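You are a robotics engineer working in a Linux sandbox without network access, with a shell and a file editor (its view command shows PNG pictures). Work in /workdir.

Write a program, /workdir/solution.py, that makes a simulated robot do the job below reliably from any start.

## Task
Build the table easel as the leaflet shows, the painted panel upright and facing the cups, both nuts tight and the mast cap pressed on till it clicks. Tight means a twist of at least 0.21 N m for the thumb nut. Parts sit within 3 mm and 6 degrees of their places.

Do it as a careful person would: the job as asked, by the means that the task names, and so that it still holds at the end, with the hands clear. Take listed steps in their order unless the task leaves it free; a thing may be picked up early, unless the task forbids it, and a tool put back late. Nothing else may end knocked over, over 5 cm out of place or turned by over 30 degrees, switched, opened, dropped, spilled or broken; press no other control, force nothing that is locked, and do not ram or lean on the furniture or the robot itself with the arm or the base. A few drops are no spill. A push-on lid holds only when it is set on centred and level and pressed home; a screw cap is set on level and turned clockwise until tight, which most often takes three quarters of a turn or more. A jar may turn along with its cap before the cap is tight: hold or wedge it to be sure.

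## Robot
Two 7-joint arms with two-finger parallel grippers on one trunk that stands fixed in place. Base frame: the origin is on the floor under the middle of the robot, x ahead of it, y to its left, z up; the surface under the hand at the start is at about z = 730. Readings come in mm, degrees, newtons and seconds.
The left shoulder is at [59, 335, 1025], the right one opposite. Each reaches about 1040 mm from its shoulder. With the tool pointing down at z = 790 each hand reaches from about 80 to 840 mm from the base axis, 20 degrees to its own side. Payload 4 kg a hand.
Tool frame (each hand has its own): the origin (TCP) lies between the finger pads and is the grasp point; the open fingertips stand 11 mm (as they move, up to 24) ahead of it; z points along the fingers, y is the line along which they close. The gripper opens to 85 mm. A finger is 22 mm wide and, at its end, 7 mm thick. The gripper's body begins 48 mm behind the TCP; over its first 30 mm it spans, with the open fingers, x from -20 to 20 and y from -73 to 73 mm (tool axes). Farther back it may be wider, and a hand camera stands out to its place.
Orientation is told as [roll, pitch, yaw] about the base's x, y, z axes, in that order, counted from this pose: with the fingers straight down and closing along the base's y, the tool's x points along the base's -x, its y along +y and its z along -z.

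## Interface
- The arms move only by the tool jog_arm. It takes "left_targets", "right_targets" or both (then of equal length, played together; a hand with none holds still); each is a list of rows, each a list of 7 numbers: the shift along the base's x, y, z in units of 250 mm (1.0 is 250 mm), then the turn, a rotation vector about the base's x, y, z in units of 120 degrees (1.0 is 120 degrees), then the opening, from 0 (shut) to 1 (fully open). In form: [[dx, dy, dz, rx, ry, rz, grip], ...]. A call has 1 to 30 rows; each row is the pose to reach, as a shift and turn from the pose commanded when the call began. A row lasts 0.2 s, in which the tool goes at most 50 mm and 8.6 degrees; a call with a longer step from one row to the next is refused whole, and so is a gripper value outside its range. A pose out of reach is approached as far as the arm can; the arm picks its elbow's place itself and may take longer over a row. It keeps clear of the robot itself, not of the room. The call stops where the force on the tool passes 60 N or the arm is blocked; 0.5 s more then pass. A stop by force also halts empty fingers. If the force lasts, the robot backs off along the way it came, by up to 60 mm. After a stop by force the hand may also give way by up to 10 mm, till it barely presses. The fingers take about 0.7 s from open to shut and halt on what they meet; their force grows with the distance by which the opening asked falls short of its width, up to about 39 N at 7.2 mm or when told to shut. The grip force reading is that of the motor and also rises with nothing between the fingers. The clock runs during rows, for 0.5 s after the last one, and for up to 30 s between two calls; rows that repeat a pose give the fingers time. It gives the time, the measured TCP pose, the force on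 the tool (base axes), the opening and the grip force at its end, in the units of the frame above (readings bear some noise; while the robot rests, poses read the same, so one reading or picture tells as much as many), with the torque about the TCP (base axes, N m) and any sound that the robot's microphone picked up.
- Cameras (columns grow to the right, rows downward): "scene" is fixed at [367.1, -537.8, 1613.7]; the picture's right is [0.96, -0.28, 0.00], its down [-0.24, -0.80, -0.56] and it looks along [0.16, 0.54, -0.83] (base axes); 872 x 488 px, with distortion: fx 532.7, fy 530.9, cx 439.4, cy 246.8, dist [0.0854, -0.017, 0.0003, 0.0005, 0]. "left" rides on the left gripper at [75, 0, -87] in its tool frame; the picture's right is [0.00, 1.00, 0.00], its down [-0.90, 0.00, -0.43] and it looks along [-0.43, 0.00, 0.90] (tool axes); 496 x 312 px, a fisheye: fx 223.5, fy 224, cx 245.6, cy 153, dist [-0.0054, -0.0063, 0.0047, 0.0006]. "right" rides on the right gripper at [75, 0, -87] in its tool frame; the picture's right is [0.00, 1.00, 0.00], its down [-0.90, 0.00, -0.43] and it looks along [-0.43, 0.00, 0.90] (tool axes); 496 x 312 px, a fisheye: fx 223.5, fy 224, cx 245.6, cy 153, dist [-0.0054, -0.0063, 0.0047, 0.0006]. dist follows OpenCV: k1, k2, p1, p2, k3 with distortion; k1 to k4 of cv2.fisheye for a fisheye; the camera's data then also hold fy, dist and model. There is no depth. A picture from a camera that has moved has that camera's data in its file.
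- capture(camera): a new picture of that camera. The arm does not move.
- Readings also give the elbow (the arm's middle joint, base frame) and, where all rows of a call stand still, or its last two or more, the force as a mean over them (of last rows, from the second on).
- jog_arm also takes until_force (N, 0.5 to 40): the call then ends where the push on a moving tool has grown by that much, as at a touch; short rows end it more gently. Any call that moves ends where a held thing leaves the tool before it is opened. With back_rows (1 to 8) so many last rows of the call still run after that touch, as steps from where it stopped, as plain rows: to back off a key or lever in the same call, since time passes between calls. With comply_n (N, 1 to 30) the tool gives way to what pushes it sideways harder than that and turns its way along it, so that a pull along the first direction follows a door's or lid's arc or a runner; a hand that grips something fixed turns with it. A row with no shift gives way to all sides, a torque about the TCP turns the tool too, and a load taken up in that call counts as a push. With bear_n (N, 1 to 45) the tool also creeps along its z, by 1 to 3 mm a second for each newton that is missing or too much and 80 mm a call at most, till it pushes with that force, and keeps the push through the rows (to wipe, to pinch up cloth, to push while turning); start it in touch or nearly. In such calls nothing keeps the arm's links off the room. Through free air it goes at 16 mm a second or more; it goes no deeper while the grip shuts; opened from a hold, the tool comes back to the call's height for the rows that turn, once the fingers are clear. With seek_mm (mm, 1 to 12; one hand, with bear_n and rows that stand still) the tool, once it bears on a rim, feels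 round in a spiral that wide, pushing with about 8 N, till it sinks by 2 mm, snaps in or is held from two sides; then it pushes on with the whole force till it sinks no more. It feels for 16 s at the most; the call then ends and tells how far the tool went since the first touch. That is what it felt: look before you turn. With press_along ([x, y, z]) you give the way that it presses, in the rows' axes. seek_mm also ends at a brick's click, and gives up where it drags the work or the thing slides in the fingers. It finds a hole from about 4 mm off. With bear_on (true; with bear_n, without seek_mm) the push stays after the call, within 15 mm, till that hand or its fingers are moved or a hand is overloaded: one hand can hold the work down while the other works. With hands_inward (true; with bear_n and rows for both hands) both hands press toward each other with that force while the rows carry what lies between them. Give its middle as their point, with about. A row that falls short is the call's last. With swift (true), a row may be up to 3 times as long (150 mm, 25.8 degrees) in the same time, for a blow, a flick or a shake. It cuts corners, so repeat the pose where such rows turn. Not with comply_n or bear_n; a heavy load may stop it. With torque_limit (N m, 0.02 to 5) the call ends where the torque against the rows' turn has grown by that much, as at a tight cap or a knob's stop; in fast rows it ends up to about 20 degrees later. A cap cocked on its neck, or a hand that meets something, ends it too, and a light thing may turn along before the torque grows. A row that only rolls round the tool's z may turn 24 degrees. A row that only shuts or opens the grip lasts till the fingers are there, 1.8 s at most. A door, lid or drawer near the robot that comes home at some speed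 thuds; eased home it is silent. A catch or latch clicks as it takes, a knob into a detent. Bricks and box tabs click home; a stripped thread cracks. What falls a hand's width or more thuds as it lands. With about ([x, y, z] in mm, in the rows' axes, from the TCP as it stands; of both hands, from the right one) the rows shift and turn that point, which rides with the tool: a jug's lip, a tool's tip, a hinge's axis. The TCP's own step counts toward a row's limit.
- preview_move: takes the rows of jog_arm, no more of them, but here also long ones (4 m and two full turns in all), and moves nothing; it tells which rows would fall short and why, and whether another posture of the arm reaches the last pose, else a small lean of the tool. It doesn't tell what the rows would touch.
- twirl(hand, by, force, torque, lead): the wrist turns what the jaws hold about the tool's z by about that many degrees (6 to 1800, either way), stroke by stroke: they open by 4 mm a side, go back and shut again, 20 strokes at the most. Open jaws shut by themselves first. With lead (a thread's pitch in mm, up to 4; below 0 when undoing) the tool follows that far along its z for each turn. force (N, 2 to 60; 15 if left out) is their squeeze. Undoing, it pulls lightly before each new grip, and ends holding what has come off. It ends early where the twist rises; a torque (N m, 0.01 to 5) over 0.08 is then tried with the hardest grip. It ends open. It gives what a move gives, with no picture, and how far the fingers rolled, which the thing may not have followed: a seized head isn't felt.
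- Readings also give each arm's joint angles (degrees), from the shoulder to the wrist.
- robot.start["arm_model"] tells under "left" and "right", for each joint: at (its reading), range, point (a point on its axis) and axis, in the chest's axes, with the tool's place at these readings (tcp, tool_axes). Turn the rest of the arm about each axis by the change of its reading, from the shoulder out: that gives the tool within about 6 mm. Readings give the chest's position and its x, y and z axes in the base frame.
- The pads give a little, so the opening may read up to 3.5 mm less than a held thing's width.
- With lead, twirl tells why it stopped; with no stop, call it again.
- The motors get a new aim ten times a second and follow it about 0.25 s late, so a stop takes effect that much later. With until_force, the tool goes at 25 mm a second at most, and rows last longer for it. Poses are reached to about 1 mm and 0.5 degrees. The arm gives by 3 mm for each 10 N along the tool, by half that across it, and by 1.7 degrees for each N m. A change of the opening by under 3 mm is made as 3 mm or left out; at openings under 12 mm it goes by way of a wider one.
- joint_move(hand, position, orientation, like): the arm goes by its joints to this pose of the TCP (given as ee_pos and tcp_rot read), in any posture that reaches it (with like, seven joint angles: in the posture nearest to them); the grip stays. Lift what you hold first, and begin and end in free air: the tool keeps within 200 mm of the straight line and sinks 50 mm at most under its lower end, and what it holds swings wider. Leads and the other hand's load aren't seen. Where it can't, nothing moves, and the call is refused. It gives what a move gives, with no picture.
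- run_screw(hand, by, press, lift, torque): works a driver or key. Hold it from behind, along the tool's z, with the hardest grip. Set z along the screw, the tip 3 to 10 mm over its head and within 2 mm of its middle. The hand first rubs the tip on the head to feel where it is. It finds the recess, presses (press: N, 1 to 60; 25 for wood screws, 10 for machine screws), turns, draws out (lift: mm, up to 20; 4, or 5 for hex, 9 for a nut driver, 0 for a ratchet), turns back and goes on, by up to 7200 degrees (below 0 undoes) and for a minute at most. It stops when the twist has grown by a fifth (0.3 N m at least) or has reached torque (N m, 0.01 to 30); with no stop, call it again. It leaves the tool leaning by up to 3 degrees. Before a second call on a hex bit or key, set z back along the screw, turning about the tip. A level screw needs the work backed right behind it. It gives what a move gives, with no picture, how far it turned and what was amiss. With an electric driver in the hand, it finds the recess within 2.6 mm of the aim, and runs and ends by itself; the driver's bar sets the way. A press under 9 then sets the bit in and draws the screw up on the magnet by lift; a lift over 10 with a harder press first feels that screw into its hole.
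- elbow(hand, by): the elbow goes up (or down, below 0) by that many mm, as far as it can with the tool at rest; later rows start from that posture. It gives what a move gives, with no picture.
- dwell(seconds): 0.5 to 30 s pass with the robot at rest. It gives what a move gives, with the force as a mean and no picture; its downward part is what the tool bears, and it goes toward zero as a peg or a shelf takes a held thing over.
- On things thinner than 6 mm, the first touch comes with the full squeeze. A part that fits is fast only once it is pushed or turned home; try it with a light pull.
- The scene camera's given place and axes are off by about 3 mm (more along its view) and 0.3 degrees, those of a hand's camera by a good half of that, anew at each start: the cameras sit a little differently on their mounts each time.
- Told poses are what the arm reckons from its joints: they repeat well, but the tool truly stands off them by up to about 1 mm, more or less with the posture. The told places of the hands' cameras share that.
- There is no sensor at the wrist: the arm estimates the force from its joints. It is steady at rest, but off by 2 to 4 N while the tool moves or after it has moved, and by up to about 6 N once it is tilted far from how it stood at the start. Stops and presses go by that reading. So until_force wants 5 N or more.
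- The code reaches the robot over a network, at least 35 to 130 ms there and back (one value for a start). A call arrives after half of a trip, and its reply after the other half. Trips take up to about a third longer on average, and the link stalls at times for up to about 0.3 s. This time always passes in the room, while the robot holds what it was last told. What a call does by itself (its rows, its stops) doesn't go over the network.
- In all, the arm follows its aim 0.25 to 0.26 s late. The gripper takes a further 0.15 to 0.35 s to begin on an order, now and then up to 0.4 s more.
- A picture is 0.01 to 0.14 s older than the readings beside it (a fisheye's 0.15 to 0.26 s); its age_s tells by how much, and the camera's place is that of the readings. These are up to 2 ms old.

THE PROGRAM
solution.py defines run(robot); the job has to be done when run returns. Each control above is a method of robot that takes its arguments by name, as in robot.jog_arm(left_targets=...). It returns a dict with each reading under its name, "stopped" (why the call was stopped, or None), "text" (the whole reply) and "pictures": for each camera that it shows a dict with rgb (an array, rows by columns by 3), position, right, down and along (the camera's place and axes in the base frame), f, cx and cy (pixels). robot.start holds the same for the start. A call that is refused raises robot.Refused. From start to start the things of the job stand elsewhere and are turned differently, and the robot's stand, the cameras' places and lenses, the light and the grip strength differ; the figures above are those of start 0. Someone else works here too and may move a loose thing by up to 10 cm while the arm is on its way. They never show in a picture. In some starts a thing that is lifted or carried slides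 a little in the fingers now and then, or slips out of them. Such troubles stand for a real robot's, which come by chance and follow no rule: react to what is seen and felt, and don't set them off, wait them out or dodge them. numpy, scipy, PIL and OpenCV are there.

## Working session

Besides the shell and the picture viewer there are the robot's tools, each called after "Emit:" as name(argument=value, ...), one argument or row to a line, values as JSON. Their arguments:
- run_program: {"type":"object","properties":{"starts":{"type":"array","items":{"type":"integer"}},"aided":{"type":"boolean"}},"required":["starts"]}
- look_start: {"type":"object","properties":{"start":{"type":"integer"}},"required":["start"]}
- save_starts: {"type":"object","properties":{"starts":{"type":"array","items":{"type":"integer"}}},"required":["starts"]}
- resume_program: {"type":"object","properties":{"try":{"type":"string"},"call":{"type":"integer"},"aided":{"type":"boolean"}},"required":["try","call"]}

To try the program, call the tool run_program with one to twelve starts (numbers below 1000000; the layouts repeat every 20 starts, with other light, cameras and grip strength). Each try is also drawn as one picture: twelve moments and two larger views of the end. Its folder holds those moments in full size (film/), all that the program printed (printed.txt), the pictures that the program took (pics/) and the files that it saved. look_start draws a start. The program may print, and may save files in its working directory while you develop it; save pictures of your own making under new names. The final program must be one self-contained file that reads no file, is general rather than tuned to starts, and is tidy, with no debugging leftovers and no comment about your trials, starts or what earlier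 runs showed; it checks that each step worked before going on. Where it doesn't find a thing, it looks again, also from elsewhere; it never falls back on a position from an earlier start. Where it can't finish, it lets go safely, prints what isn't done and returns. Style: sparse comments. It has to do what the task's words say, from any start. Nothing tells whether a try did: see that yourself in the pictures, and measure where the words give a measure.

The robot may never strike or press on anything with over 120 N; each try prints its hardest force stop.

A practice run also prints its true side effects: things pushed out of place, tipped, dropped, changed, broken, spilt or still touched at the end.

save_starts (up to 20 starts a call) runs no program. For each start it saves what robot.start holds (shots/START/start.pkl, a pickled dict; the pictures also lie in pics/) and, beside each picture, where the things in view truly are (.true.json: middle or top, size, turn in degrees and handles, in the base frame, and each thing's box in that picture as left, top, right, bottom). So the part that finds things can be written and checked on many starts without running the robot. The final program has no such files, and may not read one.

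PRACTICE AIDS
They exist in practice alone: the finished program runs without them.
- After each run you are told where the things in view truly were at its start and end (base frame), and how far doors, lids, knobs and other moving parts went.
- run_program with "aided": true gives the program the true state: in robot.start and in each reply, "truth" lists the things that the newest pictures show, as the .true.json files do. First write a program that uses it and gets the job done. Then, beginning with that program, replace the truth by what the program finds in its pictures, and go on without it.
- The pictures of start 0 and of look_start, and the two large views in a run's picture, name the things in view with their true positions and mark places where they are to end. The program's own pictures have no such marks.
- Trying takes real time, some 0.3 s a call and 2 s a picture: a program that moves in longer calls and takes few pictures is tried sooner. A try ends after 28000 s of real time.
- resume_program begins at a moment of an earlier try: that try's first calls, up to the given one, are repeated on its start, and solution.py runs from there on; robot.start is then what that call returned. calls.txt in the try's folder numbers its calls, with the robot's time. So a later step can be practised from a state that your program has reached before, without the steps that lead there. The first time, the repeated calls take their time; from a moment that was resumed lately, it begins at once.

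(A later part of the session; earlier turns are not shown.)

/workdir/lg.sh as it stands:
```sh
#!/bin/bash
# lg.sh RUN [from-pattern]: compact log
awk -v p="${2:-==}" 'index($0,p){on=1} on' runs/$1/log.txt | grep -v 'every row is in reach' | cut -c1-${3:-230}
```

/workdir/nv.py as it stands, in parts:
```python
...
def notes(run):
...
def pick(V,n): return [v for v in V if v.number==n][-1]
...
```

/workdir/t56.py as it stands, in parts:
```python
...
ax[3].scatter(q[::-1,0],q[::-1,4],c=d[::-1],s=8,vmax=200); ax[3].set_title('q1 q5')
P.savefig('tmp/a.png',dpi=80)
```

Emit:
run_program(
  starts=[116,117,118,119,120,121,122,123,124,125,126,127],
)

```text
start 116: the program ran to its end; ended at 1306 s after 668 calls; force stops 0; side effects: none; picture: runs/040_start116/film.png
truly, at the start (base frame, mm): easel upright middle [652.0, 290.0, 752.0], turned -90.0 degrees; thick washer middle [515.0, -85.0, 752.0], turned -90.0 degrees; white water cup middle [569.0, -315.0, 759.0], turned 162.0 degrees; easel upright middle [652.0, 346.0, 752.0], turned -90.0 degrees; thick washer middle [515.0, -135.0, 752.0], turned -90.0 degrees; white water cup middle [846.0, -65.0, 749.0], turned -87.0 degrees; dark peg middle [603.0, -75.0, 750.0], turned -90.0 degrees; dark peg middle [603.0, -127.0, 750.0], turned -90.0 degrees; dark peg middle [587.0, -179.0, 750.0], turned -90.0 degrees; grooved ledge middle [498.0, 121.0, 757.0], turned -70.0 degrees; easel cross rail middle [640.0, 410.0, 753.0], turned 0.0 degrees; short mast middle [562.0, 477.0, 749.0], turned -90.0 degrees; painted panel middle [749.0, -195.0, 817.0], turned -90.0 degrees; panel clamp middle [686.0, 492.0, 753.0], turned 83.0 degrees; thumb nut middle [500.0, -179.0, 749.0], turned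 31.0 degrees; thumb nut middle [659.0, -238.0, 749.0], turned 131.0 degrees
truly, at the end (base frame, mm): easel upright middle [689.0, 16.0, 850.0], turned -92.0 degrees; white water cup middle [609.0, 141.0, 777.0], turned 180.0 degrees; easel upright middle [688.0, 196.0, 850.0], turned -92.0 degrees; white water cup middle [609.0, 69.0, 777.0], turned -71.0 degrees; dark peg middle [694.0, 107.0, 927.0], turned -91.0 degrees; grooved ledge middle [681.0, 106.0, 818.0], turned -90.0 degrees; easel cross rail middle [688.0, 107.0, 925.0], turned -90.0 degrees; short mast middle [689.0, 106.0, 958.0], turned -90.0 degrees; painted panel middle [665.0, 106.0, 888.0], turned -90.0 degrees; panel clamp middle [677.0, 106.0, 964.0], turned -90.0 degrees; thumb nut middle [688.0, 196.0, 947.0], turned 32.0 degrees; thumb nut middle [689.0, 16.0, 947.0], turned 133.0 degrees; mast cap middle [690.0, 106.0, 1003.0], turned -115.0 degrees

start 117: the program ran to its end; ended at 1208 s after 621 calls; force stops 0; side effects: none; picture: runs/040_start117/film.png
truly, at the start (base frame, mm): easel upright middle [602.0, 290.0, 752.0], turned -90.0 degrees; thick washer middle [465.0, -85.0, 752.0], turned -90.0 degrees; white water cup middle [523.0, -246.0, 759.0], turned -15.0 degrees; easel upright middle [602.0, 346.0, 752.0], turned -90.0 degrees; thick washer middle [465.0, -135.0, 752.0], turned -90.0 degrees; white water cup middle [776.0, -224.0, 747.0], turned 142.0 degrees; dark peg middle [553.0, -75.0, 750.0], turned -90.0 degrees; dark peg middle [553.0, -127.0, 750.0], turned -90.0 degrees; dark peg middle [537.0, -179.0, 750.0], turned -90.0 degrees; grooved ledge middle [475.0, 105.0, 757.0], turned -90.0 degrees; easel cross rail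 middle [590.0, 410.0, 753.0], turned 0.0 degrees; short mast middle [512.0, 477.0, 749.0], turned -90.0 degrees; painted panel middle [698.0, -195.0, 817.0], turned -90.0 degrees; panel clamp middle [437.0, 533.0, 744.0], turned -96.0 degrees; thumb nut middle [454.0, -315.0, 749.0], turned -164.0 degrees; thumb nut middle [636.0, -142.0, 749.0], turned -121.0 degrees
truly, at the end (base frame, mm): easel upright middle [660.0, 15.0, 850.0], turned -92.0 degrees; white water cup middle [580.0, 69.0, 777.0], turned 1.0 degrees; easel upright middle [660.0, 195.0, 850.0], turned -93.0 degrees; thick washer middle [660.0, 196.0, 938.0], turned -82.0 degrees; white water cup middle [580.0, 141.0, 777.0], turned 174.0 degrees; grooved ledge middle [653.0, 105.0, 818.0], turned -90.0 degrees; easel cross rail middle [660.0, 106.0, 925.0], turned -90.0 degrees; short mast middle [660.0, 106.0, 958.0], turned -90.0 degrees; painted panel middle [637.0, 105.0, 888.0], turned -90.0 degrees; panel clamp middle [648.0, 106.0, 964.0], turned -90.0 degrees; thumb nut middle [660.0, 195.0, 947.0], turned -174.0 degrees; thumb nut middle [660.0, 15.0, 947.0], turned -117.0 degrees; mast cap middle [661.0, 106.0, 1003.0], turned 152.0 degrees

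start 118: the program ran to its end; ended at 1396 s after 971 calls; force stops 0; side effects: none; picture: runs/040_start118/film.png
truly, at the start (base frame, mm): easel upright middle [552.0, 290.0, 752.0], turned -90.0 degrees; thick washer middle [415.0, -85.0, 752.0], turned -90.0 degrees; white water cup middle [392.0, -306.0, 759.0], turned 121.0 degrees; easel upright middle [552.0, 346.0, 752.0], turned -90.0 degrees; thick washer middle [415.0, -135.0, 752.0], turned -90.0 degrees; white water cup middle [726.0, -149.0, 747.0], turned 36.0 degrees; dark peg middle [503.0, -75.0, 750.0], turned -90.0 degrees; dark peg middle [503.0, -127.0, 750.0], turned -90.0 degrees; dark peg middle [487.0, -179.0, 750.0], turned -90.0 degrees; grooved ledge middle [425.0, 105.0, 757.0], turned -90.0 degrees; easel cross rail middle [565.0, 407.0, 753.0], turned 9.0 degrees; short mast middle [462.0, 477.0, 749.0], turned -90.0 degrees; painted panel middle [648.0, -195.0, 817.0], turned -90.0 degrees; panel clamp middle [404.0, 375.0, 749.0], turned 76.0 degrees; thumb nut middle [366.0, -117.0, 742.0], turned -17.0 degrees; thumb nut middle [568.0, -221.0, 749.0], turned 94.0 degrees
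truly, at the end (base frame, mm): easel upright middle [610.0, 12.0, 850.0], turned -90.0 degrees; thick washer middle [415.0, -85.0, 752.0], turned -90.0 degrees; white water cup middle [392.0, -306.0, 759.0], turned 121.0 degrees; easel upright middle [611.0, 191.0, 850.0], turned -90.0 degrees; thick washer middle [415.0, -135.0, 752.0], turned -90.0 degrees; white water cup middle [726.0, -149.0, 747.0], turned 36.0 degrees; dark peg middle [576.0, 21.0, 775.0], turned -75.0 degrees; dark peg middle [487.0, -180.0, 750.0], turned -93.0 degrees; grooved ledge middle [603.0, 103.0, 809.0], turned -90.0 degrees; easel cross rail middle [567.0, 400.0, 753.0], turned 8.0 degrees; painted panel middle [647.0, -195.0, 817.0], turned -90.0 degrees; thumb nut middle [365.0, -117.0, 742.0], turned -17.0 degrees; thumb nut middle [568.0, -221.0, 749.0], turned 94.0 degrees
Not done: the rail could not be put in place; still to fit: rail, washer, nut, mast, peg, panel, clamp, cap, cup

start 119: the program ran to its end; ended at 1246 s after 664 calls; force stops 0; side effects: none; picture: runs/040_start119/film.png
truly, at the start (base frame, mm): easel upright middle [502.0, 340.0, 752.0], turned -90.0 degrees; thick washer middle [365.0, -35.0, 752.0], turned -90.0 degrees; white water cup middle [401.0, -260.0, 759.0], turned -88.0 degrees; easel upright middle [502.0, 396.0, 752.0], turned -90.0 degrees; thick washer middle [365.0, -85.0, 752.0], turned -90.0 degrees; white water cup middle [649.0, -12.0, 759.0], turned 177.0 degrees; dark peg middle [453.0, -25.0, 750.0], turned -90.0 degrees; dark peg middle [453.0, -77.0, 750.0], turned -90.0 degrees; dark peg middle [437.0, -129.0, 750.0], turned -90.0 degrees; grooved ledge middle [318.0, 146.0, 756.0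], turned 81.0 degrees; easel cross rail middle [438.0, 458.0, 753.0], turned 2.0 degrees; short mast middle [412.0, 527.0, 749.0], turned -90.0 degrees; painted panel middle [598.0, -145.0, 817.0], turned -90.0 degrees; panel clamp middle [630.0, 574.0, 749.0], turned -50.0 degrees; thumb nut middle [536.0, -211.0, 749.0], turned 10.0 degrees; thumb nut middle [502.0, -287.0, 744.0], turned 180.0 degrees
truly, at the end (base frame, mm): easel upright middle [561.0, 65.0, 850.0], turned -92.0 degrees; white water cup middle [480.0, 191.0, 777.0], turned -80.0 degrees; easel upright middle [560.0, 245.0, 850.0], turned -92.0 degrees; thick washer middle [559.0, 245.0, 938.0], turned -77.0 degrees; white water cup middle [480.0, 119.0, 777.0], turned -167.0 degrees; dark peg middle [567.0, 155.0, 927.0], turned -90.0 degrees; grooved ledge middle [553.0, 155.0, 818.0], turned -90.0 degrees; easel cross rail middle [560.0, 155.0, 925.0], turned -89.0 degrees; short mast middle [561.0, 155.0, 958.0], turned -90.0 degrees; painted panel middle [537.0, 156.0, 888.0], turned -90.0 degrees; panel clamp middle [548.0, 155.0, 964.0], turned -90.0 degrees; thumb nut middle [561.0, 66.0, 947.0], turned -3.0 degrees; thumb nut middle [560.0, 245.0, 947.0], turned -143.0 degrees; mast cap middle [561.0, 155.0, 1003.0], turned 66.0 degrees

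start 120: the program ran to its end; ended at 1240 s after 660 calls; force stops 0; side effects: none; picture: runs/040_start120/film.png
truly, at the start (base frame, mm): easel upright middle [602.0, 240.0, 752.0], turned -90.0 degrees; thick washer middle [465.0, -135.0, 752.0], turned -90.0 degrees; white water cup middle [576.0, -297.0, 759.0], turned 78.0 degrees; easel upright middle [602.0, 296.0, 752.0], turned -90.0 degrees; thick washer middle [465.0, -185.0, 752.0], turned -90.0 degrees; white water cup middle [789.0, -235.0, 747.0], turned -93.0 degrees; dark peg middle [553.0, -125.0, 750.0], turned -90.0 degrees; dark peg middle [553.0, -177.0, 750.0], turned -90.0 degrees; dark peg middle [537.0, -229.0, 750.0], turned -90.0 degrees; grooved ledge middle [474.0, 84.0, 757.0], turned -78.0 degrees; easel cross rail middle [590.0, 360.0, 753.0], turned 0.0 degrees; short mast middle [512.0, 427.0, 749.0], turned -90.0 degrees; painted panel middle [699.0, -245.0, 817.0], turned -90.0 degrees; panel clamp middle [618.0, 427.0, 753.0], turned -90.0 degrees; thumb nut middle [415.0, -254.0, 740.0], turned -131.0 degrees; thumb nut middle [510.0, -333.0, 749.0], turned 132.0 degrees
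truly, at the end (base frame, mm): easel upright middle [661.0, -35.0, 850.0], turned -92.0 degrees; thick washer middle [660.0, -35.0, 938.0], turned -88.0 degrees; white water cup middle [581.0, 19.0, 777.0], turned 93.0 degrees; easel upright middle [660.0, 145.0, 850.0], turned -92.0 degrees; white water cup middle [580.0, 90.0, 777.0], turned -80.0 degrees; dark peg middle [666.0, 55.0, 927.0], turned -92.0 degrees; grooved ledge middle [653.0, 55.0, 818.0], turned -90.0 degrees; easel cross rail middle [660.0, 55.0, 925.0], turned -89.0 degrees; short mast middle [660.0, 55.0, 958.0], turned -89.0 degrees; painted panel middle [637.0, 56.0, 888.0], turned -90.0 degrees; panel clamp middle [648.0, 54.0, 964.0], turned -89.0 degrees; thumb nut middle [660.0, 145.0, 947.0], turned -157.0 degrees; thumb nut middle [661.0, -35.0, 947.0], turned 140.0 degrees; mast cap middle [661.0, 55.0, 1003.0], turned -45.0 degrees

start 121: the program ran to its end; ended at 1149 s after 629 calls; force stops 0; side effects: none; picture: runs/040_start121/film.png
truly, at the start (base frame, mm): easel upright middle [552.0, 240.0, 752.0], turned -90.0 degrees; thick washer middle [415.0, -135.0, 752.0], turned -90.0 degrees; white water cup middle [559.0, -340.0, 759.0], turned 136.0 degrees; easel upright middle [552.0, 296.0, 752.0], turned -90.0 degrees; thick washer middle [415.0, -185.0, 752.0], turned -90.0 degrees; white water cup middle [651.0, -141.0, 759.0], turned 17.0 degrees; dark peg middle [503.0, -125.0, 750.0], turned -90.0 degrees; dark peg middle [503.0, -177.0, 750.0], turned -90.0 degrees; dark peg middle [487.0, -229.0, 750.0], turned -90.0 degrees; grooved ledge middle [425.0, 55.0, 757.0], turned -90.0 degrees; easel cross rail middle [540.0, 360.0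, 753.0], turned 0.0 degrees; short mast middle [462.0, 427.0, 749.0], turned -90.0 degrees; painted panel middle [648.0, -245.0, 817.0], turned -90.0 degrees; panel clamp middle [612.0, 495.0, 746.0], turned 111.0 degrees; thumb nut middle [454.0, -384.0, 742.0], turned -116.0 degrees; thumb nut middle [505.0, -270.0, 749.0], turned -13.0 degrees
truly, at the end (base frame, mm): easel upright middle [611.0, -36.0, 850.0], turned -93.0 degrees; white water cup middle [534.0, 91.0, 777.0], turned 150.0 degrees; easel upright middle [615.0, 143.0, 850.0], turned -93.0 degrees; thick washer middle [615.0, 142.0, 938.0], turned -84.0 degrees; white water cup middle [532.0, 19.0, 777.0], turned 31.0 degrees; dark peg middle [609.0, -36.0, 800.0], turned -94.0 degrees; dark peg middle [613.0, 143.0, 800.0], turned -91.0 degrees; grooved ledge middle [606.0, 53.0, 818.0], turned -91.0 degrees; easel cross rail middle [612.0, 53.0, 925.0], turned -91.0 degrees; short mast middle [612.0, 53.0, 958.0], turned -92.0 degrees; painted panel middle [589.0, 54.0, 888.0], turned -91.0 degrees; panel clamp middle [600.0, 54.0, 964.0], turned -92.0 degrees; thumb nut middle [615.0, 143.0, 947.0], turned 8.0 degrees; thumb nut middle [611.0, -36.0, 947.0], turned -5.0 degrees; mast cap middle [612.0, 53.0, 1003.0], turned -109.0 degrees

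start 122: the program ran to its end; ended at 1241 s after 666 calls; force stops 0; side effects: none; picture: runs/040_start122/film.png
truly, at the start (base frame, mm): easel upright middle [552.0, 340.0, 752.0], turned -90.0 degrees; thick washer middle [415.0, -35.0, 752.0], turned -90.0 degrees; white water cup middle [443.0, -240.0, 759.0], turned -175.0 degrees; easel upright middle [552.0, 396.0, 752.0], turned -90.0 degrees; thick washer middle [415.0, -85.0, 752.0], turned -90.0 degrees; white water cup middle [745.0, 255.0, 749.0], turned -94.0 degrees; dark peg middle [503.0, -25.0, 750.0], turned -90.0 degrees; dark peg middle [503.0, -77.0, 750.0], turned -90.0 degrees; dark peg middle [487.0, -129.0, 750.0], turned -90.0 degrees; grooved ledge middle [425.0, 155.0, 757.0], turned -90.0 degrees; easel cross rail middle [466.0, 600.0, 746.0], turned 0.0 degrees; short mast middle [462.0, 527.0, 749.0], turned -90.0 degrees; painted panel middle [648.0, -145.0, 817.0], turned -90.0 degrees; panel clamp middle [558.0, 497.0, 753.0], turned -38.0 degrees; thumb nut middle [547.0, -150.0, 749.0], turned 75.0 degrees; thumb nut middle [384.0, -209.0, 749.0], turned 111.0 degrees
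truly, at the end (base frame, mm): easel upright middle [611.0, 65.0, 850.0], turned -92.0 degrees; thick washer middle [611.0, 65.0, 938.0], turned -85.0 degrees; white water cup middle [531.0, 119.0, 777.0], turned -160.0 degrees; easel upright middle [611.0, 245.0, 850.0], turned -93.0 degrees; white water cup middle [531.0, 191.0, 777.0], turned 107.0 degrees; dark peg middle [609.0, 65.0, 800.0], turned -93.0 degrees; dark peg middle [616.0, 154.0, 927.0], turned -91.0 degrees; grooved ledge middle [604.0, 155.0, 818.0], turned -90.0 degrees; easel cross rail middle [611.0, 155.0, 925.0], turned -90.0 degrees; short mast middle [612.0, 154.0, 958.0], turned -90.0 degrees; painted panel middle [588.0, 156.0, 888.0], turned -90.0 degrees; panel clamp middle [600.0, 155.0, 964.0], turned -90.0 degrees; thumb nut middle [611.0, 65.0, 947.0], turned 62.0 degrees; thumb nut middle [611.0, 245.0, 947.0], turned 126.0 degrees; mast cap middle [613.0, 154.0, 1003.0], turned -106.0 degrees

start 123: the program ran to its end; ended at 1227 s after 652 calls; force stops 0; side effects: none; picture: runs/040_start123/film.png
truly, at the start (base frame, mm): easel upright middle [502.0, 340.0, 752.0], turned -90.0 degrees; thick washer middle [365.0, -35.0, 752.0], turned -90.0 degrees; white water cup middle [471.0, -177.0, 759.0], turned 151.0 degrees; easel upright middle [502.0, 396.0, 752.0], turned -90.0 degrees; thick washer middle [365.0, -85.0, 752.0], turned -90.0 degrees; white water cup middle [545.0, -133.0, 759.0], turned 110.0 degrees; dark peg middle [453.0, -25.0, 750.0], turned -90.0 degrees; dark peg middle [453.0, -77.0, 750.0], turned -90.0 degrees; dark peg middle [437.0, -129.0, 750.0], turned -90.0 degrees; grooved ledge middle [375.0, 155.0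, 757.0], turned -90.0 degrees; easel cross rail middle [490.0, 460.0, 753.0], turned 0.0 degrees; short mast middle [412.0, 527.0, 749.0], turned -90.0 degrees; painted panel middle [598.0, -145.0, 817.0], turned -90.0 degrees; panel clamp middle [556.0, 603.0, 743.0], turned 11.0 degrees; thumb nut middle [506.0, -236.0, 749.0], turned 113.0 degrees; thumb nut middle [326.0, -106.0, 749.0], turned 88.0 degrees
truly, at the end (base frame, mm): easel upright middle [560.0, 65.0, 850.0], turned -92.0 degrees; thick washer middle [560.0, 65.0, 938.0], turned -100.0 degrees; white water cup middle [480.0, 191.0, 777.0], turned 168.0 degrees; easel upright middle [560.0, 245.0, 850.0], turned -93.0 degrees; thick washer middle [560.0, 245.0, 938.0], turned -84.0 degrees; white water cup middle [480.0, 119.0, 777.0], turned 124.0 degrees; dark peg middle [565.0, 154.0, 927.0], turned -90.0 degrees; grooved ledge middle [553.0, 155.0, 818.0], turned -90.0 degrees; easel cross rail middle [560.0, 155.0, 925.0], turned -90.0 degrees; short mast middle [561.0, 154.0, 958.0], turned -90.0 degrees; painted panel middle [537.0, 157.0, 888.0], turned -90.0 degrees; panel clamp middle [549.0, 154.0, 964.0], turned -90.0 degrees; thumb nut middle [560.0, 245.0, 947.0], turned 127.0 degrees; thumb nut middle [560.0, 65.0, 947.0], turned 73.0 degrees; mast cap middle [562.0, 154.0, 1003.0], turned -131.0 degrees

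start 124: the program ran to its end; ended at 1305 s after 673 calls; force stops 0; side effects: none; picture: runs/040_start124/film.png
truly, at the start (base frame, mm): easel upright middle [452.0, 140.0, 752.0], turned -90.0 degrees; thick washer middle [315.0, -235.0, 752.0], turned -90.0 degrees; white water cup middle [364.0, -457.0, 759.0], turned 58.0 degrees; easel upright middle [452.0, 196.0, 752.0], turned -90.0 degrees; thick washer middle [315.0, -285.0, 752.0], turned -90.0 degrees; white water cup middle [551.0, -243.0, 759.0], turned -47.0 degrees; dark peg middle [403.0, -225.0, 750.0], turned -90.0 degrees; dark peg middle [403.0, -277.0, 750.0], turned -90.0 degrees; dark peg middle [387.0, -329.0, 750.0], turned -90.0 degrees; grooved ledge middle [277.0, -17.0, 757.0], turned -83.0 degrees; easel cross rail middle [395.0, 260.0, 753.0], turned -172.0 degrees; short mast middle [362.0, 327.0, 749.0], turned -90.0 degrees; painted panel middle [548.0, -345.0, 817.0], turned -90.0 degrees; panel clamp middle [527.0, 368.0, 749.0], turned 51.0 degrees; thumb nut middle [483.0, -208.0, 749.0], turned 128.0 degrees; thumb nut middle [462.0, -418.0, 749.0], turned 12.0 degrees
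truly, at the end (base frame, mm): easel upright middle [486.0, -169.0, 850.0], turned -87.0 degrees; thick washer middle [486.0, -170.0, 938.0], turned -170.0 degrees; white water cup middle [395.0, -52.0, 777.0], turned 93.0 degrees; easel upright middle [469.0, 10.0, 850.0], turned -87.0 degrees; thick washer middle [469.0, 9.0, 938.0], turned -68.0 degrees; white water cup middle [403.0, -123.0, 777.0], turned -26.0 degrees; grooved ledge middle [470.0, -81.0, 818.0], turned -85.0 degrees; easel cross rail middle [478.0, -80.0, 925.0], turned 96.0 degrees; short mast middle [478.0, -80.0, 958.0], turned -84.0 degrees; painted panel middle [455.0, -83.0, 888.0], turned -85.0 degrees; panel clamp middle [466.0, -81.0, 964.0], turned -84.0 degrees; thumb nut middle [486.0, -169.0, 947.0], turned 120.0 degrees; thumb nut middle [469.0, 10.0, 947.0], turned 36.0 degrees; mast cap middle [479.0, -80.0, 1003.0], turned -116.0 degrees

start 125: the program ran to its end; ended at 1956 s after 1192 calls; force stops 0; side effects: none; picture: runs/040_start125/film.png
truly, at the start (base frame, mm): easel upright middle [502.0, 240.0, 752.0], turned -90.0 degrees; thick washer middle [365.0, -135.0, 752.0], turned -90.0 degrees; white water cup middle [490.0, -325.0, 759.0], turned -26.0 degrees; easel upright middle [502.0, 296.0, 752.0], turned -90.0 degrees; thick washer middle [365.0, -185.0, 752.0], turned -90.0 degrees; white water cup middle [547.0, -257.0, 759.0], turned 149.0 degrees; dark peg middle [453.0, -125.0, 750.0], turned -90.0 degrees; dark peg middle [453.0, -177.0, 750.0], turned -90.0 degrees; dark peg middle [437.0, -229.0, 750.0], turned -90.0 degrees; grooved ledge middle [375.0, 55.0, 757.0], turned -90.0 degrees; easel cross rail middle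 [623.0, 451.0, 753.0], turned -47.0 degrees; short mast middle [412.0, 427.0, 749.0], turned -90.0 degrees; painted panel middle [598.0, -245.0, 817.0], turned -90.0 degrees; panel clamp middle [472.0, 484.0, 749.0], turned -79.0 degrees; thumb nut middle [314.0, -119.0, 740.0], turned 74.0 degrees; thumb nut middle [413.0, -353.0, 749.0], turned 153.0 degrees
truly, at the end (base frame, mm): easel upright middle [561.0, -34.0, 850.0], turned -93.0 degrees; thick washer middle [561.0, -34.0, 938.0], turned -81.0 degrees; white water cup middle [490.0, -325.0, 759.0], turned -26.0 degrees; easel upright middle [563.0, 145.0, 850.0], turned -93.0 degrees; thick washer middle [563.0, 145.0, 938.0], turned -84.0 degrees; white water cup middle [547.0, -257.0, 759.0], turned 149.0 degrees; dark peg middle [437.0, -230.0, 750.0], turned -93.0 degrees; grooved ledge middle [555.0, 56.0, 818.0], turned -91.0 degrees; easel cross rail middle [561.0, 55.0, 925.0], turned -91.0 degrees; short mast middle [412.0, 427.0, 749.0], turned -90.0 degrees; painted panel middle [597.0, -245.0, 817.0], turned -90.0 degrees; panel clamp middle [472.0, 485.0, 749.0], turned -79.0 degrees; thumb nut middle [561.0, -34.0, 947.0], turned 121.0 degrees; thumb nut middle [563.0, 145.0, 947.0], turned 165.0 degrees; mast cap middle [350.0, 346.0, 753.0], turned 83.0 degrees
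Not done: the mast was not found; still to fit: mast, peg, panel, clamp, cap, cup

start 126: the program ran to its end; ended at 1405 s after 960 calls; force stops 0; side effects: none; picture: runs/040_start126/film.png
truly, at the start (base frame, mm): easel upright middle [502.0, 240.0, 752.0], turned -90.0 degrees; thick washer middle [365.0, -135.0, 752.0], turned -90.0 degrees; white water cup middle [459.0, -304.0, 759.0], turned -84.0 degrees; easel upright middle [502.0, 296.0, 752.0], turned -90.0 degrees; thick washer middle [365.0, -185.0, 752.0], turned -90.0 degrees; white water cup middle [551.0, -315.0, 759.0], turned -45.0 degrees; dark peg middle [453.0, -125.0, 750.0], turned -90.0 degrees; dark peg middle [453.0, -177.0, 750.0], turned -90.0 degrees; dark peg middle [437.0, -229.0, 750.0], turned -90.0 degrees; grooved ledge middle [375.0, 55.0, 757.0], turned -90.0 degrees; easel cross rail middle [490.0, 360.0, 753.0], turned 0.0 degrees; short mast middle [412.0, 427.0, 749.0], turned -90.0 degrees; painted panel middle [598.0, -245.0, 817.0], turned -90.0 degrees; panel clamp middle [373.0, 497.0, 743.0], turned -25.0 degrees; thumb nut middle [390.0, -273.0, 749.0], turned -95.0 degrees; thumb nut middle [352.0, -227.0, 749.0], turned -13.0 degrees
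truly, at the end (base frame, mm): easel upright middle [561.0, -38.0, 850.0], turned -90.0 degrees; thick washer middle [365.0, -135.0, 752.0], turned -90.0 degrees; white water cup middle [459.0, -304.0, 759.0], turned -84.0 degrees; easel upright middle [561.0, 141.0, 850.0], turned -90.0 degrees; thick washer middle [365.0, -185.0, 752.0], turned -90.0 degrees; white water cup middle [551.0, -315.0, 759.0], turned -45.0 degrees; dark peg middle [523.0, -34.0, 775.0], turned -66.0 degrees; dark peg middle [437.0, -230.0, 750.0], turned -93.0 degrees; grooved ledge middle [554.0, 53.0, 809.0], turned -90.0 degrees; easel cross rail middle [491.0, 355.0, 753.0], turned 0.0 degrees; short mast middle [412.0, 427.0, 749.0], turned -90.0 degrees; painted panel middle [597.0, -245.0, 817.0], turned -90.0 degrees; panel clamp middle [373.0, 497.0, 743.0], turned -25.0 degrees; thumb nut middle [390.0, -273.0, 749.0], turned -95.0 degrees; thumb nut middle [352.0, -227.0, 749.0], turned -13.0 degrees
Not done: the rail could not be put in place; still to fit: rail, washer, nut, mast, peg, panel, clamp, cap, cup

start 127: the program ran to its end; ended at 1207 s after 646 calls; force stops 0; side effects: none; picture: runs/040_start127/film.png
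truly, at the start (base frame, mm): easel upright middle [602.0, 290.0, 752.0], turned -90.0 degrees; thick washer middle [465.0, -85.0, 752.0], turned -90.0 degrees; white water cup middle [430.0, -291.0, 759.0], turned -88.0 degrees; easel upright middle [602.0, 346.0, 752.0], turned -90.0 degrees; thick washer middle [465.0, -135.0, 752.0], turned -90.0 degrees; white water cup middle [689.0, -304.0, 759.0], turned 99.0 degrees; dark peg middle [553.0, -75.0, 750.0], turned -90.0 degrees; dark peg middle [553.0, -127.0, 750.0], turned -90.0 degrees; dark peg middle [537.0, -179.0, 750.0], turned -90.0 degrees; grooved ledge middle [475.0, 105.0, 757.0], turned -90.0 degrees; easel cross rail middle [590.0, 410.0, 753.0], turned 0.0 degrees; short mast middle [512.0, 477.0, 749.0], turned -90.0 degrees; painted panel middle [698.0, -195.0, 817.0], turned -90.0 degrees; panel clamp middle [648.0, 507.0, 752.0], turned -145.0 degrees; thumb nut middle [539.0, -338.0, 744.0], turned 177.0 degrees; thumb nut middle [633.0, -249.0, 749.0], turned 78.0 degrees
truly, at the end (base frame, mm): easel upright middle [660.0, 15.0, 850.0], turned -93.0 degrees; thick washer middle [660.0, 15.0, 938.0], turned -81.0 degrees; white water cup middle [581.0, 141.0, 777.0], turned -73.0 degrees; easel upright middle [661.0, 195.0, 850.0], turned -93.0 degrees; thick washer middle [662.0, 195.0, 938.0], turned -85.0 degrees; white water cup middle [581.0, 69.0, 777.0], turned 110.0 degrees; dark peg middle [667.0, 106.0, 927.0], turned -91.0 degrees; grooved ledge middle [654.0, 105.0, 818.0], turned -90.0 degrees; easel cross rail middle [661.0, 106.0, 925.0], turned -90.0 degrees; short mast middle [661.0, 106.0, 958.0], turned -90.0 degrees; painted panel middle [637.0, 106.0,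 888.0], turned -90.0 degrees; panel clamp middle [649.0, 106.0, 965.0], turned -90.0 degrees; thumb nut middle [661.0, 195.0, 947.0], turned -13.0 degrees; thumb nut middle [660.0, 15.0, 947.0], turned 82.0 degrees; mast cap middle [661.0, 106.0, 1003.0], turned 18.0 degrees
```

```bash
cd /workdir; for s in 118 126; do echo "#### $s"; bash lg.sh 040_start$s "== ('peg', -1" 150 | awk "/== \('rail'/{exit} 1" | sed 's/  */ /g' | grep -v "miss\|unwound\|grip \|take #" | head -42; done
```

```text
#### 118
== ('peg', -1) t=159.3 cpu=73 mem=173
plan ('peg', -1) right w15.2 [ 0. 0. -12.] c14.4 (z[ 0.3 -0. -1. ] x[-1. 0. -0.3] s429) (z[ 0.3 0.5 -0.8] x[-1. 0.1 -0.2] s485) [29. 29.]
170 sight #[28] peg m0.71 upright m0.64 hold [-0.4 0. -0.3 0. -0.1 0. ] site [-0.3 -0.7 -0.5 0. 0.1 0.3]
171 sight #[29] peg m0.65 upright m0.60 hold [-0. 0.1 -0. -0. 0. -0.2] site [-0.5 -0. 0.2 -0.1 -0. 0.2]
175 probe #[30] peg m0.56 upright m0.57 False depth 10.8/11.0 yield 0.5 [-0.6 1. -1.1]
178 probe #[31] peg m0.62 upright m0.53 False depth 31.2/31.0 yield 0.7 [ 0.4 -0.3 1.5]
 shoved 12.5 False (0.31584435019189755, 0.43967182345075656) [-3. -0.2 -0.7]
185 done #[32] peg m0.54 [ 1. 0.1 0.3 -0. 0.1 -0. ]
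== ('peg', 1) t=185.1 cpu=75 mem=173
plan ('peg', 1) left w15.2 [ 0. 0. -12.] c14.4 (z[ 0.3 0. -1. ] x[-1. -0. -0.3] s576) (z[ 0.3 0.5 -0.8] x[-1. 0.1 -0.2] s539) [29. 29.]
202 sight #[35] peg m0.71 upright m0.61 hold [ 0.2 -0.1 0.1 0. 0. 0.2] site [-0. 1.3 -0.2 -0.1 -0. -0.1]
204 sight #[36] peg m0.66 upright m0.59 hold [-0. -0. -0. -0. -0. -0.] site [ 0.3 0.3 0.1 -0.1 -0. -0.2]
208 probe #[37] peg m0.62 upright m0.62 False depth 11.0/11.0 yield -0.5 [0.4 0.7 0.4]
210 probe #[38] peg m0.68 upright m0.44 False depth 29.9/31.0 yield -0.3 [-3. -0.7 1.6]
 shoved 15.0 False (1.7370468831089072, 0.47491874984315097) [-3.4 0.2 0.2]
 STOP stopped in row 2 (left hand): the held thing left the tool; the commanded pose is now the measured one []
220 done #[39] peg m0.55 [ 1.3 -0. 0.1 -0. 0. -0.4]
== ('ledge', 0) t=220.0 cpu=77 mem=173
222 pegs #[40] peg m0.58 peg m0.55
plan ('ledge', 0) left w50 [-7. 0. 10.] c7.0 (z[-0. 0.1 -1. ] x[0. 1. 0.1] s463) (z[ 0. 0.1 -1. ] x[0. 1. 0.1] s619) [64 64]
 slip? 0.72 0.49 [ 0.7 1.4 -3. 2.2 -0.1 0.4]
241 sight #[43] ledge m0.59 upright m0.00 upright m0.67 hold [ 0.8 0.2 0.5 0.1 0.4 -0. ] site [-2. -1.5 0. 0. 0. 0.2]
 slip? 0.89 0.68 [ 0.3 0.4 -1.9 1.3 -0.1 0.2]
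243 sight #[44] ledge m0.60 upright m0.00 upright m0.67 hold [ 0.1 -0. 0. 0. 0.2 0. ] site [ 0. -0.6 0. 0. 0. 0. ]
 landed True 1.5 1.4 [-0.5 -0.7 -1.5] [ 0.13 -0.12 -0.01]
 peck 0.0 0.1 sunk -0.1 [-0.4 0.4 0.2] [-0.09 -0.01 -0.01]
 peck 0.6 0.6 sunk -0.1 [-1. 0. -0.1] [ 0.01 -0.09 0.07]
 peck -0.6 -0.5 sunk -0.1 [-1.4 0.9 -0.1] [-0.02 -0.05 -0.03]
 peck 1.2 1.4 sunk 5.1 [0.3 0.4 3.3] [ 0.03 -0.11 0.12]
 drawn 3.6 [-0.9 -0.4 -2.7] [-0.03 -0.18 0.04]
270 angled #[45] ledge m0.69 False [12.04 12.71] [ 0.8 -0.2 -1.6] [0.1 0.11 0.09]
 home False left -1.5 off [-0.5 0.3 -0. ] [-0.7 -0.4 -1.7] [ 0.04 -0.14 0.12]
278 done #[46] ledge m0.32 [-0.3 1. -0.1 0.3 0.1 0.4]
#### 126
== ('peg', -1) t=147.0 cpu=79 mem=174
plan ('peg', -1) right w15.2 [ 0. 0. -12.] c14.4 (z[ 0.3 0. -1. ] x[-1. -0. -0.3] s360) (z[ 0.3 -0.5 -0.8] x[-1. -0.1 -0.2] s608) [29. 29.]
165 sight #[28] peg m0.75 upright m0.64 hold [-0.5 -0.1 -0.4 0.1 -0.1 0.2] site [ 0.4 0.1 0.1 0. -0. 0. ]
167 sight #[29] peg m0.67 upright m0.59 hold [-0. -0. -0. -0. -0.1 -0. ] site [ 0.4 -0.2 -0. -0.1 0. 0.2]
171 probe #[30] peg m0.59 upright m0.66 False depth 11.3/11.0 yield -0.7 [-1.7 -0.6 1.4]
174 probe #[31] peg m0.67 upright m0.66 False depth 30.3/31.0 yield -0.7 [-0.9 -0.1 0.8]
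 shoved 13.5 False (1.1819567418545325, 0.3548690615951462) [-4.3 -0.2 0.6]
 STOP stopped in row 2 (right hand): the held thing left the tool; the commanded pose is now the measured one []
183 done #[32] peg m0.59 [ 0.6 -0.8 -0.1 0. -0. 0.4]
== ('peg', 1) t=183.3 cpu=81 mem=174
plan ('peg', 1) right w15.2 [ 0. 0. -12.] c14.4 (z[ 0.3 0. -1. ] x[-1. -0. -0.3] s332) (z[ 0.3 0.5 -0.8] x[-1. 0.1 -0.2] s511) [29. 29.]
194 sight #[35] peg m0.71 upright m0.65 hold [-0.3 -0.1 -0.2 0. 0. 0.1] site [-0.2 0.2 -0. 0.1 -0. -0.1]
196 sight #[36] peg m0.73 upright m0.70 hold [-0. 0. -0. -0. -0. -0.] site [-0.1 -0.1 0.1 -0. -0. 0.1]
200 probe #[37] peg m0.63 upright m0.55 False depth 11.6/11.0 yield 0.2 [-0.6 1.4 0.3]
203 probe #[38] peg m0.66 upright m0.60 False depth 30.7/31.0 yield 0.2 [-1. -1.1 0.9]
 shoved 13.5 False (0.9392854827072963, 0.1282129208796714) [-2.1 -2.4 1.8]
 STOP stopped in row 2 (right hand): the held thing left the tool; the commanded pose is now the measured one []
212 done #[39] peg m0.47 [-0.1 0.7 -0. -0. 0. -0.2]
== ('ledge', 0) t=212.4 cpu=83 mem=174
214 pegs #[40] peg m0.63 peg m0.53
plan ('ledge', 0) left w50 [-7. 0. 10.] c7.7 (z[-0. 0.1 -1. ] x[0. 1. 0.1] s458) (z[-0. 0.1 -1. ] x[-0. 1. 0.1] s605) [64 64]
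237 sight #[43] ledge m0.50 upright m0.00 upright m0.63 hold [ 0.5 0.1 0.3 0.1 0.5 -0.2] site [-1.8 0.8 -0.1 0. 0. 0. ]
239 sight #[44] ledge m0.52 upright m0.00 upright m0.59 hold [ 0. -0. -0. -0. 0.2 0. ] site [ 0.6 0.4 0.1 0. 0. -0.1]
 landed True 0.5 0.5 [-0.3 0.5 0.3] [-0.04 -0.09 0.18]
 peck 0.0 0.1 sunk 5.0 [-0.6 1.4 3.4] [-0.07 -0.55 0.05]
 drawn 3.3 [-1.2 1. -2.6] [-0.15 -0.38 -0.07]
256 angled #[45] ledge m0.61 False [12.05 13.07] [-1. 1.2 -0.8] [-0.14 -0.29 -0.01]
 home False left -0.9 off [0.2 0.4 0. ] [-1.3 -0.5 1.2] [ 0.19 -0.29 0.02]
 moved ledge 160 222 565 1 [-0.6 1.4 -0.2 4.1 0. -0. ]
264 done #[46] ledge m0.15 [-0.5 1.8 -0.2 4.1 0. -0.1]
 shown base 617 1551
267 again #[47] ledge m0.18
 moved base -17 189 1365 4 [-1. -2.1 -0. -0. 0. -1. ]
 moved ledge 211 271 654 20 [-2.5 -4.6 -0.2 1.1 0.6 1. ]
276 again #[48] ledge m0.27
```

```bash
cd /workdir && sed 's/  */ /g' runs/040_start125/log.txt | grep -v "every row" | awk '/^==/{exit} 1' | grep "^mast\|^leaflet\|^block\|^rail\|^clamp\|^upright\|survey" | cut -c1-200 | head -16; bash lg.sh 040_start125 "== ('mast', 0" 170 | grep "^mast (" | sort | uniq | head -8
```

```text
leaflet 0.8 [788.36 120.65 858.24]
upright (0.77, 0.76, 502, 295, 751, 90, True) (0.75, 0.73, 502, 239, 751, 90, True)
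rail (0.24, 0.59, 314, -246, 740, 75, False) (0.34, 0.58, 312, -254, 758, 14, False) (0.17, 0.65, 581, 47, 778, 73, False)
mast (0.75, 0.68, 412, 426, 748, 90, True)
clamp (0.73, 0.62, 472, 482, 750, 10, True)
rail (0.41, 0.57, 319, 322, 759, 103, False) (0.33, 0.58, 458, 42, 781, 75, False) (0.01, 0.58, 580, 46, 774, 7, False)
block (0.54, 0.81, 521, 425, 747, 0, True) (0.34, 0.44, 581, -49, 773, 0, False) (0.31, 0.43, 463, -50, 773, 0, False)
rail (0.42, 0.58, 319, 322, 759, 103, False) (0.33, 0.57, 458, 42, 781, 75, False) (-0.04, 0.63, 578, 46, 775, 111, False)
rail (0.65, 0.55, 623, 450, 752, 0, True) (0.07, 0.59, 459, 47, 777, 104, False) (0.29, 0.55, 578, 48, 782, 49, False)
80 survey #[0, 1, 2, 3, 4, 5, 6, 7, 8, 9, 10, 11, 12, 13, 14, 15, 16, 17, 18]
mast (0.39, 0.52, 587, 60, 788, 80, False) (0.38, 0.51, 587, 49, 786, 88, False) (0.36, 0.52, 587, 41, 786, 76, False)
```

```bash
cd /workdir && sed 's/  */ /g' runs/040_start125/log.txt | grep -v "every row" | awk '/^==/{exit} 1' | tail -12 | cut -c1-150; bash lg.sh 040_start125 "== ('mast', 0" 170 | sed 's/  */ /g' | grep -v "^mast$" | head -8; grep "^==" runs/040_start125/log.txt | cut -c1-30 | tr '\n' ' '; cat > t60.py <<'E'
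from nv import *
ims=[]
for run,ns in (('040_start118',(40,43,45,46)),('040_start126',(40,43,45,46,47,48))):
    V=notes(run)
    for n in ns:
        v=pick(V,n); im=v.rgb[...,::-1].copy(); cv2.putText(im,run[-3:]+' '+str(n),(3,15),0,.5,(0,0,255),1); ims.append(im)
ims=ims[:9]
cv2.imwrite('tmp/a.png',np.vstack([np.hstack(ims[i:i+3]) for i in range(0,9,3)]))
E
python t60.py
```

```text
mast (0.75, 0.68, 412, 426, 748, 90, True)
clamp (0.73, 0.62, 472, 482, 750, 10, True)
peg (0.68, 0.6, 453, -177, 749, 90, True) (0.63, 0.59, 454, -125, 749, 90, True) (0.67, 0.51, 437, -229, 749, 89, True) (0.23, 0.38, 436, -124, 748, 7
cap (0.68, 0.98, 350, 345, 752, 0, True)
nut (0.71, 0.78, 315, -120, 738, 26, True) (0.75, 0.69, 413, -353, 748, 0, True)
washer (0.7, 0.61, 365, -135, 751, 0, True) (0.69, 0.6, 365, -185, 751, 0, True)
cup (0.56, 0.91, 490, -325, 758, 0, True) (0.55, 0.94, 546, -257, 758, 0, True) (0.48, 0.61, 308, -224, 752, 68, False) (0.47, 0.61, 308, -238, 752, 6
rail (0.41, 0.57, 319, 322, 759, 103, False) (0.33, 0.58, 458, 42, 781, 75, False) (0.01, 0.58, 580, 46, 774, 7, False)
block (0.54, 0.81, 521, 425, 747, 0, True) (0.34, 0.44, 581, -49, 773, 0, False) (0.31, 0.43, 463, -50, 773, 0, False)
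rail (0.42, 0.58, 319, 322, 759, 103, False) (0.33, 0.57, 458, 42, 781, 75, False) (-0.04, 0.63, 578, 46, 775, 111, False)
rail (0.65, 0.55, 623, 450, 752, 0, True) (0.07, 0.59, 459, 47, 777, 104, False) (0.29, 0.55, 578, 48, 782, 49, False)
80 survey #[0, 1, 2, 3, 4, 5, 6, 7, 8, 9, 10, 11, 12, 13, 14, 15, 16, 17, 18]
== ('mast', 0) t=1907.7 cpu=187 mem=397
plan ('mast', 0) left w22 [ 0. 0. 32.] c8.6 (z[-0.5 0. -0.9] x[-0.9 -0. 0.5] s537) (z[ 0.9 -0. -0.5] x[-0.5 0. -0.9] s364) [36 36]
1915 not there #[187] mast m0.00
 miss [-0.14 -0.16 -0.14 -0.32 0.16 -0.6 ]
mast (0.39, 0.52, 587, 60, 788, 80, False) (0.38, 0.51, 587, 49, 786, 88, False) (0.36, 0.52, 587, 41, 786, 76, False)
EXC Traceback (most recent call last):
 File "solution.py", line 2374, in persist
 if action(self.examined(thing)):
== ('upright', -1) t=80.1 cpu= == ('upright', 1) t=109.6 cpu= == ('peg', -1) t=194.1 cpu=97  == ('peg', 1) t=228.8 cpu=99 m == ('ledge', 0) t=266.0 cpu=10 == ('rail', 0) t=327.5 cpu=107 == ('washer', -1) t=372.5 cpu= == ('washer', 1) t=402.4 cpu=1 == ('nut', -1) t=431.6 cpu=116 == ('nut', 1) t=643.1 cpu=129  == ('mast', 0) t=1907.7 cpu=18 
```

View /workdir/tmp/a.png

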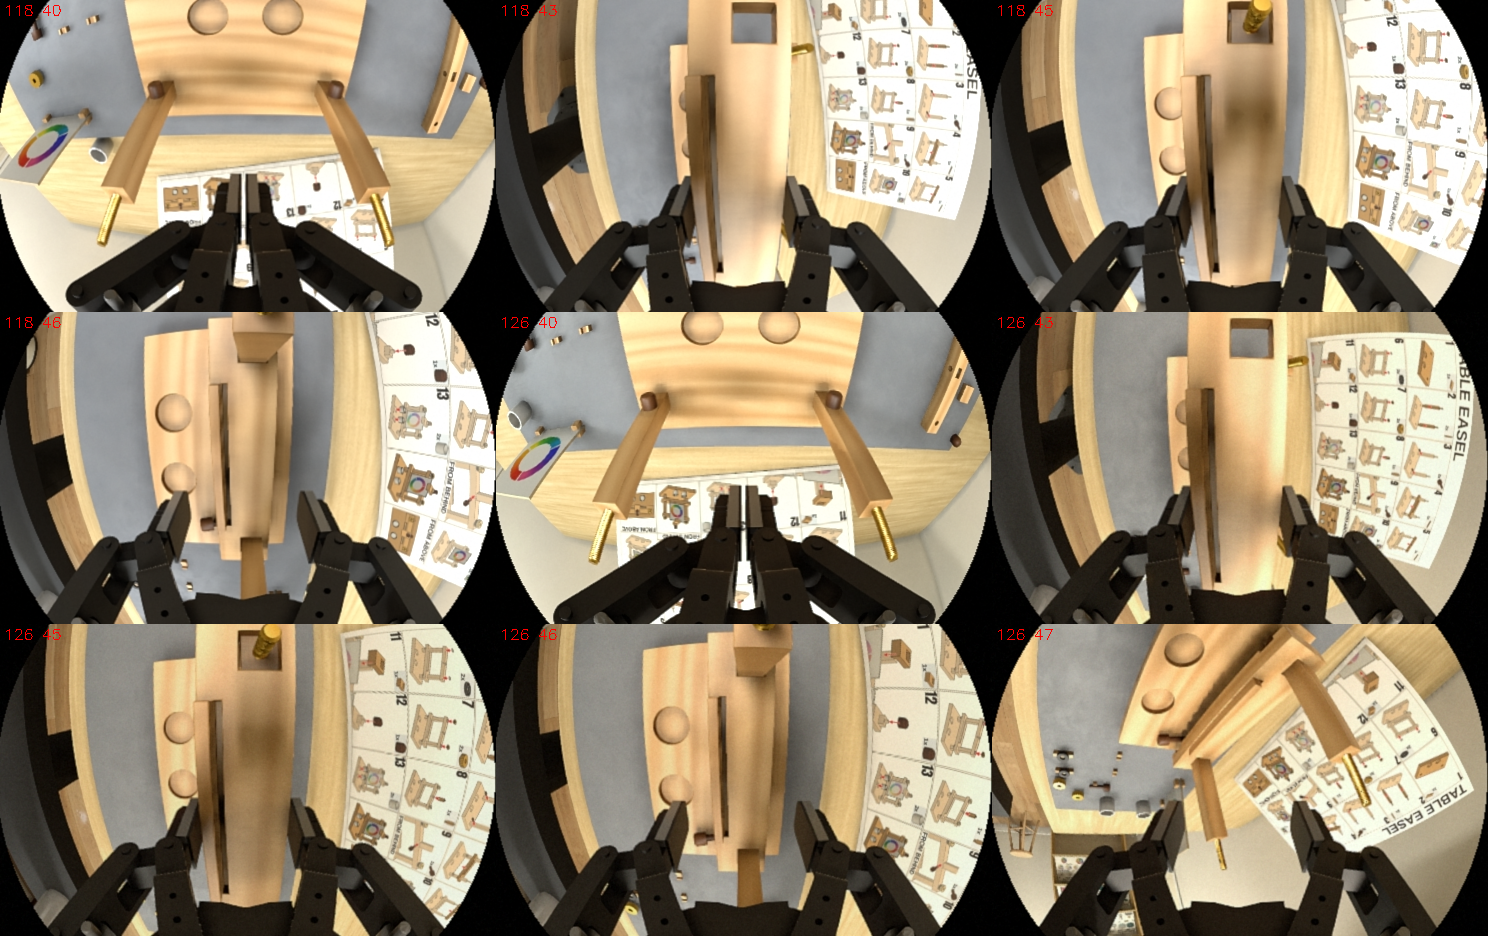

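```bash
cd /workdir && bash lg.sh 040_start125 "== ('nut', 1" 150 | sed 's/  */ /g' | awk "/== \('mast'/{exit} 1" > tmp/l.txt; wc -l tmp/l.txt; grep -v " miss" tmp/l.txt | head -26; echo ...; tail -8 tmp/l.txt
```

```text
380 tmp/l.txt
== ('nut', 1) t=643.1 cpu=129 mem=194
649 inspect #[88] nut m0.75
plan ('nut', 1) right w26.7 [0. 0. 8.5] c13.5 (z[ 0.2 0.1 -1. ] x[-0.9 -0.3 -0.3] s280) (z[ 0.2 0.1 -1. ] x[-0.8 -0.5 -0.3] s662) [41. 41.]
659 take #[89] nut m0.71 [-0.3 0.4 -0.1 0. -0. -0. ]
 grip 27.2 26.7 [-0.12 0.16 0.55 0.09 0.05 0.1 ] [ 0.08 -0.04 -0.15]
 moved upright -12 11 86 0 [-1.4 0.8 -0. -0.4 -0.7 0. ]
677 sight #[91] nut m0.67 upright m0.25 hold [-0.5 -0. -0.2 0. 0.3 -0. ] site [-1.6 0.4 0. 0. 0. 0. ]
679 sight #[92] nut m0.63 upright m0.66 hold [-0. -0. -0. 0.1 0.1 -0. ] site [ 0.3 1. -0.1 0. 0. 0. ]
 caught -0.5 [0.5 0.4 5.9]
 caught -0.4 [-0.3 -0.1 4.8]
 home False left 5.4 off [2.1 1.1 0. ] [-0.1 0. 6.9] [-0.24 0. 0.05]
689 sight #[93] nut m0.66 upright m0.69 hold [ 0. 0. 0. 0. -0.1 -0. ] site [ 3.1 -0.7 0.1 0. 0. 0. ]
 caught -0.2 [0.1 0. 3.9]
 home False left 5.2 off [ 0.5 1.5 -0. ] [ 0.1 -0.5 6.6] [-0.17 0.01 0.08]
 caught -0.2 [-0.1 0.5 3.9]
 home False left 5.3 off [ 0.8 -0. 0. ] [-1.7 -0.2 7.4] [-0.32 -0.14 0.03]
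 caught -0.2 [1. 0.4 3.4]
 home False left 5.1 off [ 0. 0.9 -0. ] [ 0.1 -0.3 6.8] [-0.17 0.01 0.14]
705 sight #[94] nut m0.66 upright m0.64 hold [-0. 0. -0. -0. -0. 0.] site [ 1.4 -0.2 -0. 0. 0. 0. ]
 caught -0.1 [-0.9 -0.5 4.6]
 home False left 5.2 off [ 1.1 1.8 -0. ] [-0.9 -0.7 7.7] [-0.06 -0.03 0.24]
 caught -0.5 [ 0.7 -0.6 4.5]
 home False left 5.5 off [-0.6 0.2 -0. ] [ 0.6 -0.1 6.8] [-0.03 0.16 0.04]
 caught -0.2 [0.1 0.2 4.8]
 home False left 5.3 off [1.5 0.4 0. ] [-0.3 0.3 6.6] [-0.27 0.1 0.1 ]
721 sight #[95] nut m0.66 upright m0.63 hold [ 0. 0. -0.1 0. 0.1 -0. ] site [ 0.6 0.4 -0. 0. 0. 0. ]
...
 turn 21 of 279 True [ 0.08 -0.09 0. ] [-0.25 0.08 -0.23] [-1.2 1.1 1.3] [563.6 144.3 968. ] 26.8
 miss [-0.01 -0.06 -0.24 -0.06 -0.13 0.62]
 STOP stopped in row 2 (left hand): the torque grew by the amount asked; the commanded pose is now the measured one []
 turn 21 of 279 True [-0.26 0.03 0.09] [-0.14 -0.27 -0.33] [-2.5 1.2 2.1] [564.6 144.8 968.1] 26.8
 miss [-0.11 0.34 0.26 -0.07 0.19 0.72]
 twirl ['fingers rolled: 0.0', 'strokes: 2', 'stopped: the twist at the wrist rose to the torque asked for']
1903 tight #[184] nut m0.38 2142.8571428571454
1908 review #[185, 186] base m0.02 upright m0.06 upright m0.22 peg m0.00 peg m0.02 ledge m0.04 rail m0.00 washer m0.57 washer m0.21 nut m0.65 nut m0.3
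```

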